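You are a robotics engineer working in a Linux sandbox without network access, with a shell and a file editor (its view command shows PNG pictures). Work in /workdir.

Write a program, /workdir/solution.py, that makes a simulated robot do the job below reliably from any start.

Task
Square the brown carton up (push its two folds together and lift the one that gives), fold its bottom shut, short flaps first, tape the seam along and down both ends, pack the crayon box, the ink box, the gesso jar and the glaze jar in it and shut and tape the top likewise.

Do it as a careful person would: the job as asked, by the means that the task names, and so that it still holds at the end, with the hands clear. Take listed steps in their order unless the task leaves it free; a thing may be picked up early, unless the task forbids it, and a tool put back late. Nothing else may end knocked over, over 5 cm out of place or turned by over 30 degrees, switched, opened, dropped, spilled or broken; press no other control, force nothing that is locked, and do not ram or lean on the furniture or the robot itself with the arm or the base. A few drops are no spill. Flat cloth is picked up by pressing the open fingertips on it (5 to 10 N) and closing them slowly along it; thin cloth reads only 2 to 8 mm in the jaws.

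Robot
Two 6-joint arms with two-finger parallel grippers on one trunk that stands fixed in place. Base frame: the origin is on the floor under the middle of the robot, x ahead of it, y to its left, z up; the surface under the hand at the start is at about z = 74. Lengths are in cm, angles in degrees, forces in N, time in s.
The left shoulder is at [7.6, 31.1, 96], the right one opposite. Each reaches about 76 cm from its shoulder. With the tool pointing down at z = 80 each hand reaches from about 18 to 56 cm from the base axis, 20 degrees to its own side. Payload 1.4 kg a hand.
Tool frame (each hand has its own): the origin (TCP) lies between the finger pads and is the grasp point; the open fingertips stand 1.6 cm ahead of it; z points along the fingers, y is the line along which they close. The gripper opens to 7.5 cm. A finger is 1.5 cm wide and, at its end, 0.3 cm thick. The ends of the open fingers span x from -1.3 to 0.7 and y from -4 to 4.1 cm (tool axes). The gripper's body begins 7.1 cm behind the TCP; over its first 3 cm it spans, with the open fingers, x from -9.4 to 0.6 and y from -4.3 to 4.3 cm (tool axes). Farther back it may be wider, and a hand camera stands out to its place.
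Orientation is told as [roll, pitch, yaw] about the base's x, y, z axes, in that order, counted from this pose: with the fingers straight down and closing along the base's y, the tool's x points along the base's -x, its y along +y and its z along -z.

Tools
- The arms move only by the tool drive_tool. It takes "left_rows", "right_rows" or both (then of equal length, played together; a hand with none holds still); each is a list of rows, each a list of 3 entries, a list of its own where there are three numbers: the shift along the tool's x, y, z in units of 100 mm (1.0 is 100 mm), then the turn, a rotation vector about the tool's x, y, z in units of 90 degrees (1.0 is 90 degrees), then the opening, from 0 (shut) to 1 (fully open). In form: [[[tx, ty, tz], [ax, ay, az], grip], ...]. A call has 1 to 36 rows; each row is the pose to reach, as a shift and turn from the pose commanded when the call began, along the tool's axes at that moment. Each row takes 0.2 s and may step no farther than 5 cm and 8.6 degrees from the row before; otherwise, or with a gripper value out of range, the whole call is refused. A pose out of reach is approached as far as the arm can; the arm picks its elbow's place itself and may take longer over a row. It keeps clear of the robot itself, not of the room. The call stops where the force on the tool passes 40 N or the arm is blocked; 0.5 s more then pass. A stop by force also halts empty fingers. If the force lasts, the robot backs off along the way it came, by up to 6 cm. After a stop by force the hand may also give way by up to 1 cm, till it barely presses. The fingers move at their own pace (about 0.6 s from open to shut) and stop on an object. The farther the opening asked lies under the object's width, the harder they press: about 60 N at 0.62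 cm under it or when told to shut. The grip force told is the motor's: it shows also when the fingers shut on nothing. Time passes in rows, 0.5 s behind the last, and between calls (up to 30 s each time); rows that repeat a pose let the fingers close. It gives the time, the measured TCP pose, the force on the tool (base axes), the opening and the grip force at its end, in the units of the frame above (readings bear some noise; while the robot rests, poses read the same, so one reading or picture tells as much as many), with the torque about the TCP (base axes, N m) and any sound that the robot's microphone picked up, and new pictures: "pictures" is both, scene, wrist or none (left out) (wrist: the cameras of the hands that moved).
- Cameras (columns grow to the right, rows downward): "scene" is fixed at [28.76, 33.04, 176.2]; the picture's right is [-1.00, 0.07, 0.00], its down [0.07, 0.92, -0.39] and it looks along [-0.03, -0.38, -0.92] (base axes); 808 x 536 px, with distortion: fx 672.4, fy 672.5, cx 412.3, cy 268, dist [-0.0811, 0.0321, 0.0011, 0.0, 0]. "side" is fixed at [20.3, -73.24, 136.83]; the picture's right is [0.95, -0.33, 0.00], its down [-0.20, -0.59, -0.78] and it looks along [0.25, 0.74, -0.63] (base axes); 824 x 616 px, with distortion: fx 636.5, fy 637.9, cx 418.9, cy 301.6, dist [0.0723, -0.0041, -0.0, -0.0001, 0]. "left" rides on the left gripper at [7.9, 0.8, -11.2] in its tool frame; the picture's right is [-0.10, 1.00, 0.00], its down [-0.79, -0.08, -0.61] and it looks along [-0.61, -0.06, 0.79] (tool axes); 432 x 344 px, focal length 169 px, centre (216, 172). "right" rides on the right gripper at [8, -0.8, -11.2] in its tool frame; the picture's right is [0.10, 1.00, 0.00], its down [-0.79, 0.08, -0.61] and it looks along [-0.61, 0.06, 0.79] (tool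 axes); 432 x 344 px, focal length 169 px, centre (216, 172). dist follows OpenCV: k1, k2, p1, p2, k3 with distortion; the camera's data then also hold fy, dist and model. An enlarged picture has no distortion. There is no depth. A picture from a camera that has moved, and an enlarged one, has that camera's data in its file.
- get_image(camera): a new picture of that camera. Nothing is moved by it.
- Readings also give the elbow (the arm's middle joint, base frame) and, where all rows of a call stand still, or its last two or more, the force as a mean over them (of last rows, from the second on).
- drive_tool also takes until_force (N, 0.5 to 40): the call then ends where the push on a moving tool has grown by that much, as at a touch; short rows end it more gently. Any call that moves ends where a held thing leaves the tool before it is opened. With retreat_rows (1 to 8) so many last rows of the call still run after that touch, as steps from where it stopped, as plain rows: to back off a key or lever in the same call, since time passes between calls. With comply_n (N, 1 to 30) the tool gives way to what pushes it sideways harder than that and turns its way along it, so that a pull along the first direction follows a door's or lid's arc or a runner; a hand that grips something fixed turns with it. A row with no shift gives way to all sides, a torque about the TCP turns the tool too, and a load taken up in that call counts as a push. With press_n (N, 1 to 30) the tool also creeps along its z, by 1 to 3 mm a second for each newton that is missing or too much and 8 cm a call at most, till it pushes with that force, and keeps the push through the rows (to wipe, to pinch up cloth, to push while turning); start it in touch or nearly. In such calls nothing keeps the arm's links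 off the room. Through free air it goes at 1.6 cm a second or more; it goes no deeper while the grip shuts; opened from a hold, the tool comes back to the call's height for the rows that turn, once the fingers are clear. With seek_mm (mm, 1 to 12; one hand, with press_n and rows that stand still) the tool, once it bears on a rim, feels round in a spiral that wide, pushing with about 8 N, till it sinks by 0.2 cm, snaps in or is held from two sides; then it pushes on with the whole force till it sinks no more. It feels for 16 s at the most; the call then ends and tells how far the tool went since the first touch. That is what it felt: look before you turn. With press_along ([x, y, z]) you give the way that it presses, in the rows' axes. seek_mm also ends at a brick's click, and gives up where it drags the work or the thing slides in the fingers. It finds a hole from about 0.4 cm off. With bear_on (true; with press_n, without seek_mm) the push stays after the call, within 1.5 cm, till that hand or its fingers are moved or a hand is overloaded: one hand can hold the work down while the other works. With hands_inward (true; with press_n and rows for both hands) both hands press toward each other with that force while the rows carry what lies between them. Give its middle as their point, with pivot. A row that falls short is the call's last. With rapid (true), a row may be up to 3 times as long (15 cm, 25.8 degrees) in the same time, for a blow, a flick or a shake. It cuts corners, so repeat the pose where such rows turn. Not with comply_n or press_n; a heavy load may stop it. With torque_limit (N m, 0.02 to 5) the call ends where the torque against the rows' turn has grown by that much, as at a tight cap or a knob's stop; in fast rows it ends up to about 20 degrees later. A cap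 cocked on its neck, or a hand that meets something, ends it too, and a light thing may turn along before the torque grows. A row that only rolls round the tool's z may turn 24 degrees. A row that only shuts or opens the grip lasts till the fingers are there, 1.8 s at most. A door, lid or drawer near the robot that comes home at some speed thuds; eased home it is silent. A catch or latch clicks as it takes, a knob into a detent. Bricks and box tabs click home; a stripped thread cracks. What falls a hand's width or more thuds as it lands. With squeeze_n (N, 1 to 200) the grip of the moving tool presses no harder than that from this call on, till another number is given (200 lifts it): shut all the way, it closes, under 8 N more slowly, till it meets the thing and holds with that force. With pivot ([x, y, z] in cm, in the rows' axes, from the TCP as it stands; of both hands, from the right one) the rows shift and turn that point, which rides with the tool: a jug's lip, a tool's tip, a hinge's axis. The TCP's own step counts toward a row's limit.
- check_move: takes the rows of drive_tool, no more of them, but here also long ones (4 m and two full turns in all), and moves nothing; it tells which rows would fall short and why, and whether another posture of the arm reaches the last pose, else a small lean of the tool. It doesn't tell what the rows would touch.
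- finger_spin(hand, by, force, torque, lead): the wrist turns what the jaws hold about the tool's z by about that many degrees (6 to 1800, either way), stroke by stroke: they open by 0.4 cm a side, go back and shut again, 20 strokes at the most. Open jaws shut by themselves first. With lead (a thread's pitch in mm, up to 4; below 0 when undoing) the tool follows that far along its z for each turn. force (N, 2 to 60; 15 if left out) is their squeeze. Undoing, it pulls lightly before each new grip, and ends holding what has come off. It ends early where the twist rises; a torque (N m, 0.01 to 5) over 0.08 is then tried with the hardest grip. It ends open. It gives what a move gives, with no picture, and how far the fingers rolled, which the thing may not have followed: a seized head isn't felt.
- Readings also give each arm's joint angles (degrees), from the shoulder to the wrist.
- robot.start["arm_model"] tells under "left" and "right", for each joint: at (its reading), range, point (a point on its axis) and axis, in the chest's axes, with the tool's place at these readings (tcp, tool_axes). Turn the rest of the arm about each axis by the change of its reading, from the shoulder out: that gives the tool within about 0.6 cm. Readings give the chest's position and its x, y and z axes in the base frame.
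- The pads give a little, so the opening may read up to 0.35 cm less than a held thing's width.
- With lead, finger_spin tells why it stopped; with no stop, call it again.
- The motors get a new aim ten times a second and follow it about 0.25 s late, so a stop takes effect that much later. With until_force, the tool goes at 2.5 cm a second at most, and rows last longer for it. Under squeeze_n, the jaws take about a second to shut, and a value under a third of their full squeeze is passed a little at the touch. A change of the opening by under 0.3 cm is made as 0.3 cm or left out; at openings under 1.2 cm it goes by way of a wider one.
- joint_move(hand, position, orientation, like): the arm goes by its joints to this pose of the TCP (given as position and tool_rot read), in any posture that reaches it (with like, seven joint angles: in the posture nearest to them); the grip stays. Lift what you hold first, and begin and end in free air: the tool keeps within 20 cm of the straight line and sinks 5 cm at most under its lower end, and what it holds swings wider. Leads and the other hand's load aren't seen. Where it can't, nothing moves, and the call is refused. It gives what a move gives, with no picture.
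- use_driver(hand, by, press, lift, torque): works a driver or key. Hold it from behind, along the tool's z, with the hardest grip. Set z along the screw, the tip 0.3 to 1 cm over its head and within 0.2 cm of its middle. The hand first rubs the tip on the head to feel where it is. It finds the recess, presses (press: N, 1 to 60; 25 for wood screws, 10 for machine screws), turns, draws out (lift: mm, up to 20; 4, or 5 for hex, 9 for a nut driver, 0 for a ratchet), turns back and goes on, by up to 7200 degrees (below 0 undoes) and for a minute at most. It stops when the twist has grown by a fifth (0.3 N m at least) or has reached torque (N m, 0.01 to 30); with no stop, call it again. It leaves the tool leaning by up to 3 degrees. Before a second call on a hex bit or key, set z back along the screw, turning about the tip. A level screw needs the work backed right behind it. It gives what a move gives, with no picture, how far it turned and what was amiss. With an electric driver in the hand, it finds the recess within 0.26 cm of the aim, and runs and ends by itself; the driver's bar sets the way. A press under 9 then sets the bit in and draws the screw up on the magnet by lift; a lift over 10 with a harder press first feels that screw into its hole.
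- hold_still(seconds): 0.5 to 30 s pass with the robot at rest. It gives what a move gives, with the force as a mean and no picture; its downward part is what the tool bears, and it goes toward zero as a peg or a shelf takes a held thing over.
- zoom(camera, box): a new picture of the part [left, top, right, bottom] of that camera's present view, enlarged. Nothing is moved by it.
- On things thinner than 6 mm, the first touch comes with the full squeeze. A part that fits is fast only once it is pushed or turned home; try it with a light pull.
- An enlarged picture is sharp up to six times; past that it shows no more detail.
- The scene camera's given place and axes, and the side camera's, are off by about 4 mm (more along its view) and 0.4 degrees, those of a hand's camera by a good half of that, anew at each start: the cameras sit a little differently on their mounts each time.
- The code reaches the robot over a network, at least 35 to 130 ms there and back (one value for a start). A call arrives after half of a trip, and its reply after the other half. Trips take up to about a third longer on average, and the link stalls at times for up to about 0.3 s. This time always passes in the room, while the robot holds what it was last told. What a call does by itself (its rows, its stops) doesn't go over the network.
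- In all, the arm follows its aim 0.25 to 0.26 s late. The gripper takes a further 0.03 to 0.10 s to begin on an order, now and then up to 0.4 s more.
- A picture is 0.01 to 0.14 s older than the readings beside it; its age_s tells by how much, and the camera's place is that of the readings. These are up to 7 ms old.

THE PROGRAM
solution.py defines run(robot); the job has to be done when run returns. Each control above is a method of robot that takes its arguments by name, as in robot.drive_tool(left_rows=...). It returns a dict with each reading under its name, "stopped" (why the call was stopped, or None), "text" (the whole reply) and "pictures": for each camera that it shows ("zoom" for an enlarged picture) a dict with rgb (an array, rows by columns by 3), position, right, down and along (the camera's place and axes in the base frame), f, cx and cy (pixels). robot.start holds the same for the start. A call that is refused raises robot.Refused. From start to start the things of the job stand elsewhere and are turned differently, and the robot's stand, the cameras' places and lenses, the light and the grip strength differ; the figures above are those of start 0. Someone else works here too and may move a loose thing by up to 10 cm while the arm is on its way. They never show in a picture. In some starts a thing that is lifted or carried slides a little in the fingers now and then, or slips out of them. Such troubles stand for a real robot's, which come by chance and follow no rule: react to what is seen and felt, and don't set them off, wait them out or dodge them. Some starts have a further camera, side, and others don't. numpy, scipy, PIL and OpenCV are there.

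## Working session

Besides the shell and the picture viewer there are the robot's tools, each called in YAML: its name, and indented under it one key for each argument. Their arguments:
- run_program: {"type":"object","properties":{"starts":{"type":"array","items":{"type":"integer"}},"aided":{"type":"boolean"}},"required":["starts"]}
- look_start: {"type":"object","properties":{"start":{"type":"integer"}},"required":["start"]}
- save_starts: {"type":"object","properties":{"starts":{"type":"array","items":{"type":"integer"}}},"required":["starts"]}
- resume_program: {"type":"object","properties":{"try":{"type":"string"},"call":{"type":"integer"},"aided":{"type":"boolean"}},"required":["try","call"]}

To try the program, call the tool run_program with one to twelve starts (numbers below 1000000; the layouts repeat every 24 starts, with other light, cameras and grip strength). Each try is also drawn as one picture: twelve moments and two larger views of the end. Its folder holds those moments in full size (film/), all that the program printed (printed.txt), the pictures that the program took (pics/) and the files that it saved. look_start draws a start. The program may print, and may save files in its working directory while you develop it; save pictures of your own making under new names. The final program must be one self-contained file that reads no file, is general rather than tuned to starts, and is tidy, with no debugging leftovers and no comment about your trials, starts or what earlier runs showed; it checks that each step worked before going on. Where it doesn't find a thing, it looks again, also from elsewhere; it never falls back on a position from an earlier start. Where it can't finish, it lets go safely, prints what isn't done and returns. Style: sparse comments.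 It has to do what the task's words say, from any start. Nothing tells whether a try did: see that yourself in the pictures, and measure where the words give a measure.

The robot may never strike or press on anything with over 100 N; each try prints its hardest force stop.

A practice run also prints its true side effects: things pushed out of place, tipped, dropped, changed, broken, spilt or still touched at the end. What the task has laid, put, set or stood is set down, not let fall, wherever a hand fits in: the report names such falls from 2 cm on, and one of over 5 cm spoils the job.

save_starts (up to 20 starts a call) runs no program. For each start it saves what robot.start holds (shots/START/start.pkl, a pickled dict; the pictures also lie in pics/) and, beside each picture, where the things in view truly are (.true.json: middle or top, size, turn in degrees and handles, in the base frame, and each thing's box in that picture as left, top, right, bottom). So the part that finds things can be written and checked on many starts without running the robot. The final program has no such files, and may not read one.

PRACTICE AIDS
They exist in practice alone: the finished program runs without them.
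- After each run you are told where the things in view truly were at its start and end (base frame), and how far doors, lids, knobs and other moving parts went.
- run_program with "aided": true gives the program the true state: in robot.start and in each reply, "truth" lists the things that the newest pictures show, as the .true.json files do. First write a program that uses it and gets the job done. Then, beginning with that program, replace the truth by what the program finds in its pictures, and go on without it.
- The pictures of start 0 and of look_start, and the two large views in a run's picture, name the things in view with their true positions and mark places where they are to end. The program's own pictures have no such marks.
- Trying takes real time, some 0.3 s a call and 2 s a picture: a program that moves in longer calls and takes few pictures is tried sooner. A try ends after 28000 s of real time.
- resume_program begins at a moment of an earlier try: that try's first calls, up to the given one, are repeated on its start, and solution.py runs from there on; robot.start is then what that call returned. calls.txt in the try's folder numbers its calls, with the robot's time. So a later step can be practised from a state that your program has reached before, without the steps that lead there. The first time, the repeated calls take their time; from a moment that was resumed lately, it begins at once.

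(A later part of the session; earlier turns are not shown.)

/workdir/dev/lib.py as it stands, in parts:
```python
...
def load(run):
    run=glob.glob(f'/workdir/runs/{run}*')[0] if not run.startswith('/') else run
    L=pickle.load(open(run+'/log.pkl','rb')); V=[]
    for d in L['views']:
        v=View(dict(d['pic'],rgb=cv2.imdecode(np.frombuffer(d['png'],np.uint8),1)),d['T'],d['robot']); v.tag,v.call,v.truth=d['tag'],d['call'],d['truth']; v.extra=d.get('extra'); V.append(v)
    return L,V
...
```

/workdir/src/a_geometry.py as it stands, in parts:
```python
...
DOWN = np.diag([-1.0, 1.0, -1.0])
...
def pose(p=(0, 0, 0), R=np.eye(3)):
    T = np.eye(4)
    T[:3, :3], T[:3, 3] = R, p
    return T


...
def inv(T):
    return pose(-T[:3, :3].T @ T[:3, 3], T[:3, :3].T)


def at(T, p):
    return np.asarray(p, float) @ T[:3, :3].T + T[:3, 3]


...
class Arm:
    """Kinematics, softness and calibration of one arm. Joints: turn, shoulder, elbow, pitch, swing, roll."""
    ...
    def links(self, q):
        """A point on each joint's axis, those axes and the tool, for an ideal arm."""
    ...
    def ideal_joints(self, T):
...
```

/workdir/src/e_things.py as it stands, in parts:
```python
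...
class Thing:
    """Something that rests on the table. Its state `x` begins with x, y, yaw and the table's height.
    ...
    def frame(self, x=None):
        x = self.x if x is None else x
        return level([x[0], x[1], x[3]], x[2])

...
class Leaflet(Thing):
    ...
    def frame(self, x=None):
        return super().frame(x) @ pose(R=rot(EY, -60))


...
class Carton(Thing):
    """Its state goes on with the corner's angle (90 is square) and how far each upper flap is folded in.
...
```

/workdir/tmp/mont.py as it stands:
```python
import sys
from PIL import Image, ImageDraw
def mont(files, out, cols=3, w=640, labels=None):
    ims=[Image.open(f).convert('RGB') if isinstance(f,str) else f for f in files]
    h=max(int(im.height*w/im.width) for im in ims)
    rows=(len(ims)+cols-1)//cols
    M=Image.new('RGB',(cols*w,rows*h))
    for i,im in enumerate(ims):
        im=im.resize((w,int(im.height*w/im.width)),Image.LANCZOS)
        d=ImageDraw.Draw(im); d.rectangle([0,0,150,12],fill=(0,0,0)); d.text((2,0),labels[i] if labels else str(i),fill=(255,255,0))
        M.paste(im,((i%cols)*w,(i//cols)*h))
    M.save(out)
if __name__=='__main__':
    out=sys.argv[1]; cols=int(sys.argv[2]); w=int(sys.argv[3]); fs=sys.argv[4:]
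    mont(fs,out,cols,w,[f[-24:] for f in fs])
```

View /workdir/tmp/ov.png

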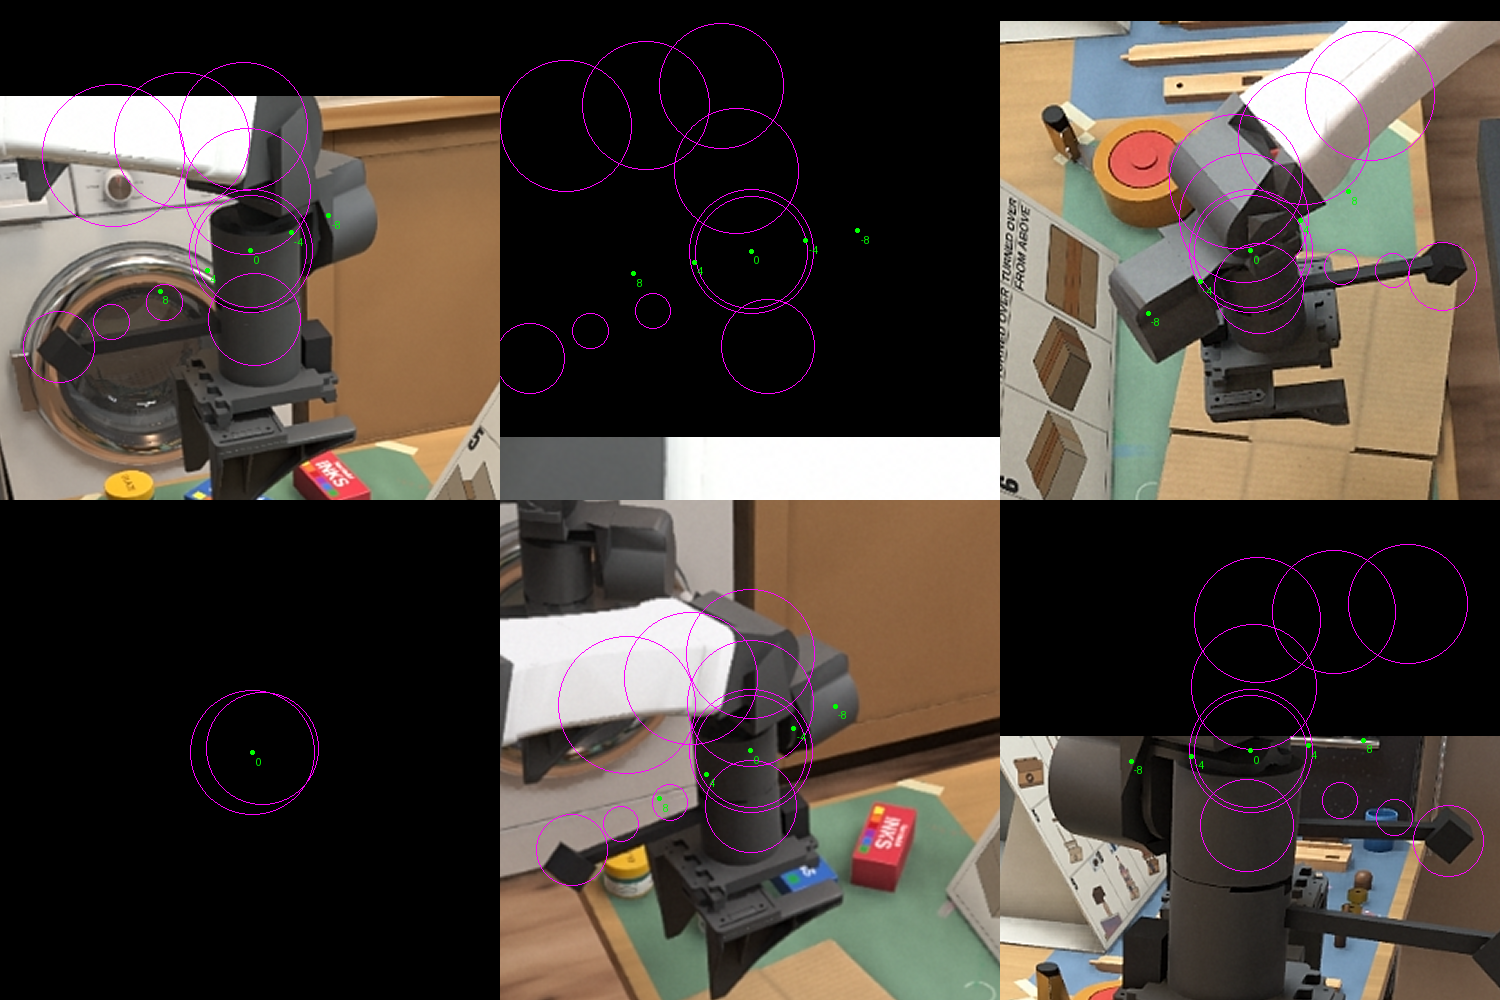

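```bash
cd /workdir; cat > tmp/in4.py <<'EOF'
exec(open('/workdir/dev/lib.py').read())
import zlib,re
for s in (37,40,46,38,43,66,39):
    L,V=load(f'056_start{s}'); N=open(f'/workdir/runs/056_start{s}/notes.txt').read(); st=pickle.loads(zlib.decompress(L['marks'][1][1]))[3]['rig'][3]['arm']['right'][3]
    arm=Arm('right'); arm.offsets,arm.stand=st['offsets'],st['stand']; R={r['call']:r for r in L['log']}; out=[]
    for blk in re.split(r'== 1[0-3] pack the ',N)[1:]:
        rows=re.findall(r'#(\d+) t\d+\s+\. down \(([\d.]+), [^)]*\) \[([^\]]*)\]',blk)[-3:]; o=blk[:3]
        for call,h,dv in rows:
            call=int(call); r=R[call]; m=[m for m in L['marks']['seen'] if m[0]<=call and m[1]=='carton'][-1]; c=Carton(); c.x,c.lying,c.lower=m[2].copy(),m[3],m[4]
            q=np.delete(r['right_joint angles'],2); q=arm.ideal_joints(pose(r['right_position'],Rotation.from_euler('xyz',r['right_tool_rot'],degrees=True).as_matrix()@DOWN)); q=q+arm.offsets
            P,A,T=arm.links(q); F=inv(Thing.frame(c))@arm.stand; p=at(F,P[4]); d=-F[:3,:3]@A[4]*arm.sign
            t=(7.85-p[0])/d[0]; z=(p+t*d)[2]
            o+=' t%.1f z%.1f%s'%(t,z,'*' if abs(float(dv.split()[1]))>0.8 else ' ')
        out.append(o)
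    print(s,*out,sep='\n   ')
EOF
python3 tmp/in4.py
```

```text
37
   cra t7.5 z26.0  t7.4 z23.5  t7.4 z21.8 
   ink t8.6 z24.3  t8.5 z21.8  t8.6 z19.9 
   ges t7.4 z27.4  t7.3 z24.8  t7.3 z23.0 
   gla t8.6 z23.4  t8.5 z21.0  t8.5 z19.2 
40
   cra t7.6 z26.6  t7.6 z23.9  t7.7 z22.1 
   ink t8.6 z24.6  t8.6 z22.1  t8.6 z20.4 
   ges t7.2 z27.1  t7.2 z24.6  t7.2 z22.8 
   gla t8.7 z22.9  t8.6 z20.5  t8.6 z18.6 
46
   cra t7.5 z26.0  t7.5 z23.6  t7.5 z21.7 
   ink t8.5 z24.1  t8.5 z21.7  t7.8 z21.1*
   ges t7.3 z27.2  t7.3 z24.6  t7.3 z22.9 
   gla t8.5 z23.4  t8.5 z20.9  t8.5 z19.1 
38
   cra t7.5 z26.0  t7.5 z23.6  t7.4 z21.8 
   ink t8.5 z24.4  t8.6 z21.8  t7.8 z21.3*
   ges t7.2 z27.0  t7.2 z24.5  t7.2 z22.7 
   gla t8.6 z22.8  t8.6 z20.4  t8.5 z18.5 
43
   cra t7.6 z25.5  t7.6 z23.0  t7.5 z21.9 
   ink t8.5 z22.4  t8.1 z21.1* t7.9 z20.2*
   ges t7.3 z27.0  t7.3 z24.5  t7.3 z22.7 
   gla t8.8 z22.8  t8.8 z20.4  t8.8 z18.6 
66
   cra t7.4 z25.8  t7.5 z23.3  t7.4 z21.5 
   ink t8.5 z24.5  t8.5 z22.0  t8.0 z21.1*
   ges t7.4 z27.3  t7.4 z24.9  t7.4 z23.1 
   gla t8.6 z23.3  t8.4 z21.2  t7.6 z20.8*
39
   cra t7.6 z24.8  t7.6 z22.4  t7.2 z21.2*
   ink t8.4 z24.6  t8.4 z22.2  t8.0 z21.3*
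   ges t7.3 z27.2  t7.1 z24.6  t7.1 z22.8 
   gla t8.7 z22.8  t8.6 z20.5  t8.6 z18.7 
```

```bash
cd /workdir; cat > tmp/yaw.py <<'EOF'
import glob,re,sys,numpy as np,collections
D=collections.defaultdict(list)
for f in sorted(glob.glob('/workdir/runs/%s*/notes.txt'%sys.argv[1])):
    st=0;k=0
    for l in open(f):
        m=re.search(r'== (\d+)',l)
        if m: st=int(m.group(1));k=0
        m=re.search(r'see carton \[([^\]]*)\] q (\S+) (\d) true \[([^\]]*)\] axis \[([^\]]*)\] age (\d+) corner (\S+) yaw (\S+)',l)
        if m and st>1:
            x=np.array(m.group(1).split(),float); t=np.array(m.group(4).split(),float); e=(x[2]-float(m.group(8))+45)%90-45
            D[st,min(k,1)].append((e,x[4]-float(m.group(7)),x[0]-t[0],x[1]-t[1],float(m.group(2)))); k+=1
for k,v in sorted(D.items()):
    v=np.array(v); print(k,len(v),'yaw %.1f±%.1f max %.1f'%(v[:,0].mean(),v[:,0].std(),abs(v[:,0]).max()),'corner ±%.1f'%v[:,1].std(),'dx %.1f±%.1f dy %.1f±%.1f'%(v[:,2].mean(),v[:,2].std(),v[:,3].mean(),v[:,3].std()),'qmin %.2f'%v[:,4].min())
EOF
python3 tmp/yaw.py 056
```

```text
(2, 0) 12 yaw 0.1±0.5 max 1.0 corner ±0.5 dx -0.5±0.4 dy -0.1±0.2 qmin 0.42
(2, 1) 12 yaw 0.4±0.7 max 2.0 corner ±4.4 dx -0.3±0.3 dy -0.0±0.3 qmin 0.36
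(3, 0) 12 yaw 0.1±0.4 max 0.9 corner ±4.7 dx -0.3±0.4 dy -0.0±0.3 qmin 0.34
(3, 1) 12 yaw 0.3±0.7 max 2.2 corner ±1.4 dx -0.3±0.3 dy 0.0±0.2 qmin 0.38
(4, 0) 12 yaw -1.0±0.9 max 2.8 corner ±1.2 dx -0.4±0.4 dy 0.0±0.3 qmin 0.33
(4, 1) 12 yaw 0.3±0.5 max 1.0 corner ±2.0 dx -0.3±0.3 dy -0.0±0.3 qmin 0.38
(5, 0) 12 yaw -0.4±0.7 max 1.4 corner ±2.1 dx -0.3±0.3 dy -0.0±0.3 qmin 0.37
(5, 1) 12 yaw -0.1±0.6 max 1.1 corner ±0.7 dx -0.4±0.3 dy -0.0±0.2 qmin 0.38
(6, 0) 12 yaw -0.0±0.8 max 2.3 corner ±1.0 dx -0.3±0.3 dy -0.0±0.2 qmin 0.31
(6, 1) 18 yaw -0.3±1.0 max 2.4 corner ±1.4 dx -0.3±0.4 dy -0.1±0.2 qmin 0.30
(7, 0) 10 yaw 0.3±0.5 max 1.3 corner ±0.8 dx -0.5±0.4 dy -0.0±0.3 qmin 0.34
(7, 1) 10 yaw -0.1±0.4 max 1.0 corner ±0.4 dx -0.4±0.4 dy -0.0±0.3 qmin 0.40
(8, 0) 10 yaw -0.0±0.5 max 1.0 corner ±0.4 dx -0.4±0.4 dy -0.1±0.3 qmin 0.33
(8, 1) 10 yaw 0.2±0.6 max 0.9 corner ±0.4 dx -0.5±0.4 dy 0.0±0.2 qmin 0.52
(9, 0) 10 yaw 0.1±0.5 max 0.9 corner ±0.5 dx -0.5±0.4 dy -0.1±0.3 qmin 0.43
(9, 1) 10 yaw 0.1±0.4 max 0.8 corner ±0.6 dx -0.4±0.4 dy 0.1±0.3 qmin 0.41
(10, 0) 10 yaw -0.1±0.3 max 0.8 corner ±0.3 dx -0.4±0.4 dy 0.0±0.3 qmin 0.45
(11, 0) 10 yaw 0.1±0.2 max 0.5 corner ±0.7 dx -0.4±0.4 dy 0.1±0.3 qmin 0.39
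(12, 0) 10 yaw 0.2±0.5 max 1.0 corner ±0.6 dx -0.3±0.4 dy 0.0±0.3 qmin 0.43
(13, 0) 10 yaw 0.2±0.5 max 1.1 corner ±0.5 dx -0.4±0.4 dy 0.1±0.3 qmin 0.41
(14, 0) 10 yaw 0.2±0.4 max 0.8 corner ±0.3 dx -0.3±0.4 dy 0.0±0.3 qmin 0.37
(14, 1) 10 yaw 0.3±0.4 max 1.1 corner ±0.4 dx -0.3±0.4 dy 0.1±0.2 qmin 0.40
(15, 0) 10 yaw 0.2±0.5 max 1.1 corner ±0.3 dx -0.4±0.4 dy 0.1±0.3 qmin 0.39
(15, 1) 10 yaw 0.3±0.3 max 0.8 corner ±0.6 dx -0.4±0.4 dy 0.1±0.3 qmin 0.36
(16, 0) 10 yaw -0.5±0.7 max 1.4 corner ±0.5 dx -0.5±0.4 dy 0.1±0.3 qmin 0.36
(16, 1) 26 yaw -0.1±0.5 max 1.1 corner ±0.5 dx -0.6±0.4 dy 0.0±0.3 qmin 0.33
(17, 0) 6 yaw 0.3±0.5 max 1.0 corner ±2.7 dx -0.3±0.4 dy 0.0±0.3 qmin 0.35
(17, 1) 9 yaw 0.1±0.5 max 0.8 corner ±0.6 dx -0.2±0.4 dy 0.1±0.2 qmin 0.31
```

```bash
cd /workdir; python3 - <<'EOF'
import glob,re
for f in sorted(glob.glob('/workdir/runs/056*/notes.txt')):
    st=0; out=[]
    for l in open(f):
        m=re.search(r'== (\d+)',l)
        if m: st=int(m.group(1))
        m=re.search(r'poor fit (.*) \[([^\]]*)\] (\S+)',l)
        if m and st>0: out.append('%d:%s%s'%(st,'' if m.group(1)=='carton' else m.group(1)[:3],m.group(3)))
    print(f.split('/')[3][-2:],*out)
EOF
grep -h "see tape gun\|see crayon\|see ink\|see gesso\|see glaze" runs/056*/notes.txt | sed 's/.*see \([a-z]*\) .* q \([0-9.]*\) .*/\1 \2/' | sort | awk '{a[$1]=a[$1]" "$2} END{for(k in a) print k, substr(a[k],1,60)}'; grep -n "poor fit carton" runs/056_start44/notes.txt | cut -c1-150 | tail -8
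```

```text
36 1:0.08 1:0.08 1:0.17 2:0.08 8:0.23 9:0.22
37 1:0.11 1:0.18 1:0.13 1:0.25 1:0.09 1:0.08 2:0.14 8:0.19 9:0.13
38 1:0.28 1:0.19 1:0.15 1:0.13 2:0.12 8:0.22 9:0.19 10:cra0.00 13:0.00
39 1:0.13 1:0.09 1:0.12 2:0.13 8:0.23 9:0.21 13:0.00
40 1:0.12 1:0.11 1:0.11 2:0.06 8:0.18 9:0.19
41 1:0.13 1:0.10 1:0.11 2:0.10 8:0.19 9:0.18
43 1:0.13 1:0.16 1:0.19 2:0.13 8:0.19 9:0.12
44 1:0.06 1:0.10 1:0.15 2:0.16 6:0.26 6:0.23 6:0.23 6:0.22 6:0.29 6:0.29 6:0.28
45 1:0.10 1:0.09 1:0.11 2:0.14
46 1:0.13 1:0.09 1:0.14 2:0.08 8:0.19 9:0.19
47 1:0.08 1:0.09 1:0.08 2:0.09 8:0.22 9:0.22
66 1:0.28 1:0.14 1:0.12 2:0.12 8:0.20 9:0.20
tape  0.54 0.55 0.55 0.56 0.56 0.58 0.59 0.61 0.62 0.63 0.63 0.64
ink  0.40 0.40 0.44 0.53 0.55 0.55 0.58 0.58 0.60 0.64 0.65 0.67
glaze  0.46 0.46 0.48 0.51 0.52 0.54 0.55 0.56 0.68 0.69 0.72 0.73
crayon  0.46 0.49 0.51 0.58 0.59 0.61 0.62 0.63 0.65 0.66 0.66 0.69
gesso  0.50 0.67 0.69 0.76 0.77 0.78 0.79 0.80 0.80 0.81 0.81 0.81
17:#89 t229   poor fit carton [ 46.1  -12.    -0.3   73.55  92.6    0.     0.     0.     0.  ] 0.16
35:#165 t427   poor fit carton [ 41.1  -15.8   37.    73.55  89.2   42.    70.    42.    74.  ] 0.26
46:#205 t517   poor fit carton [ 41.   -15.9   36.7   73.55  89.2   42.    70.    42.    74.  ] 0.23
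47:#205 t517   poor fit carton [ 41.   -15.9   36.7   73.55  89.2   42.    70.    42.    74.  ] 0.23
48:#210 t522   poor fit carton [ 41.   -15.9   36.7   73.55  89.8   42.    70.    42.    74.  ] 0.22
75:#319 t760   poor fit carton [ 40.9  -15.8   36.7   73.55  88.    90.    90.    90.    90.  ] 0.29
76:#319 t760   poor fit carton [ 40.9  -15.8   36.7   73.55  88.    90.    90.    90.    90.  ] 0.29
77:#324 t765   poor fit carton [ 40.9  -15.8   36.7   73.55  87.6   90.    90.    90.    90.  ] 0.28
```

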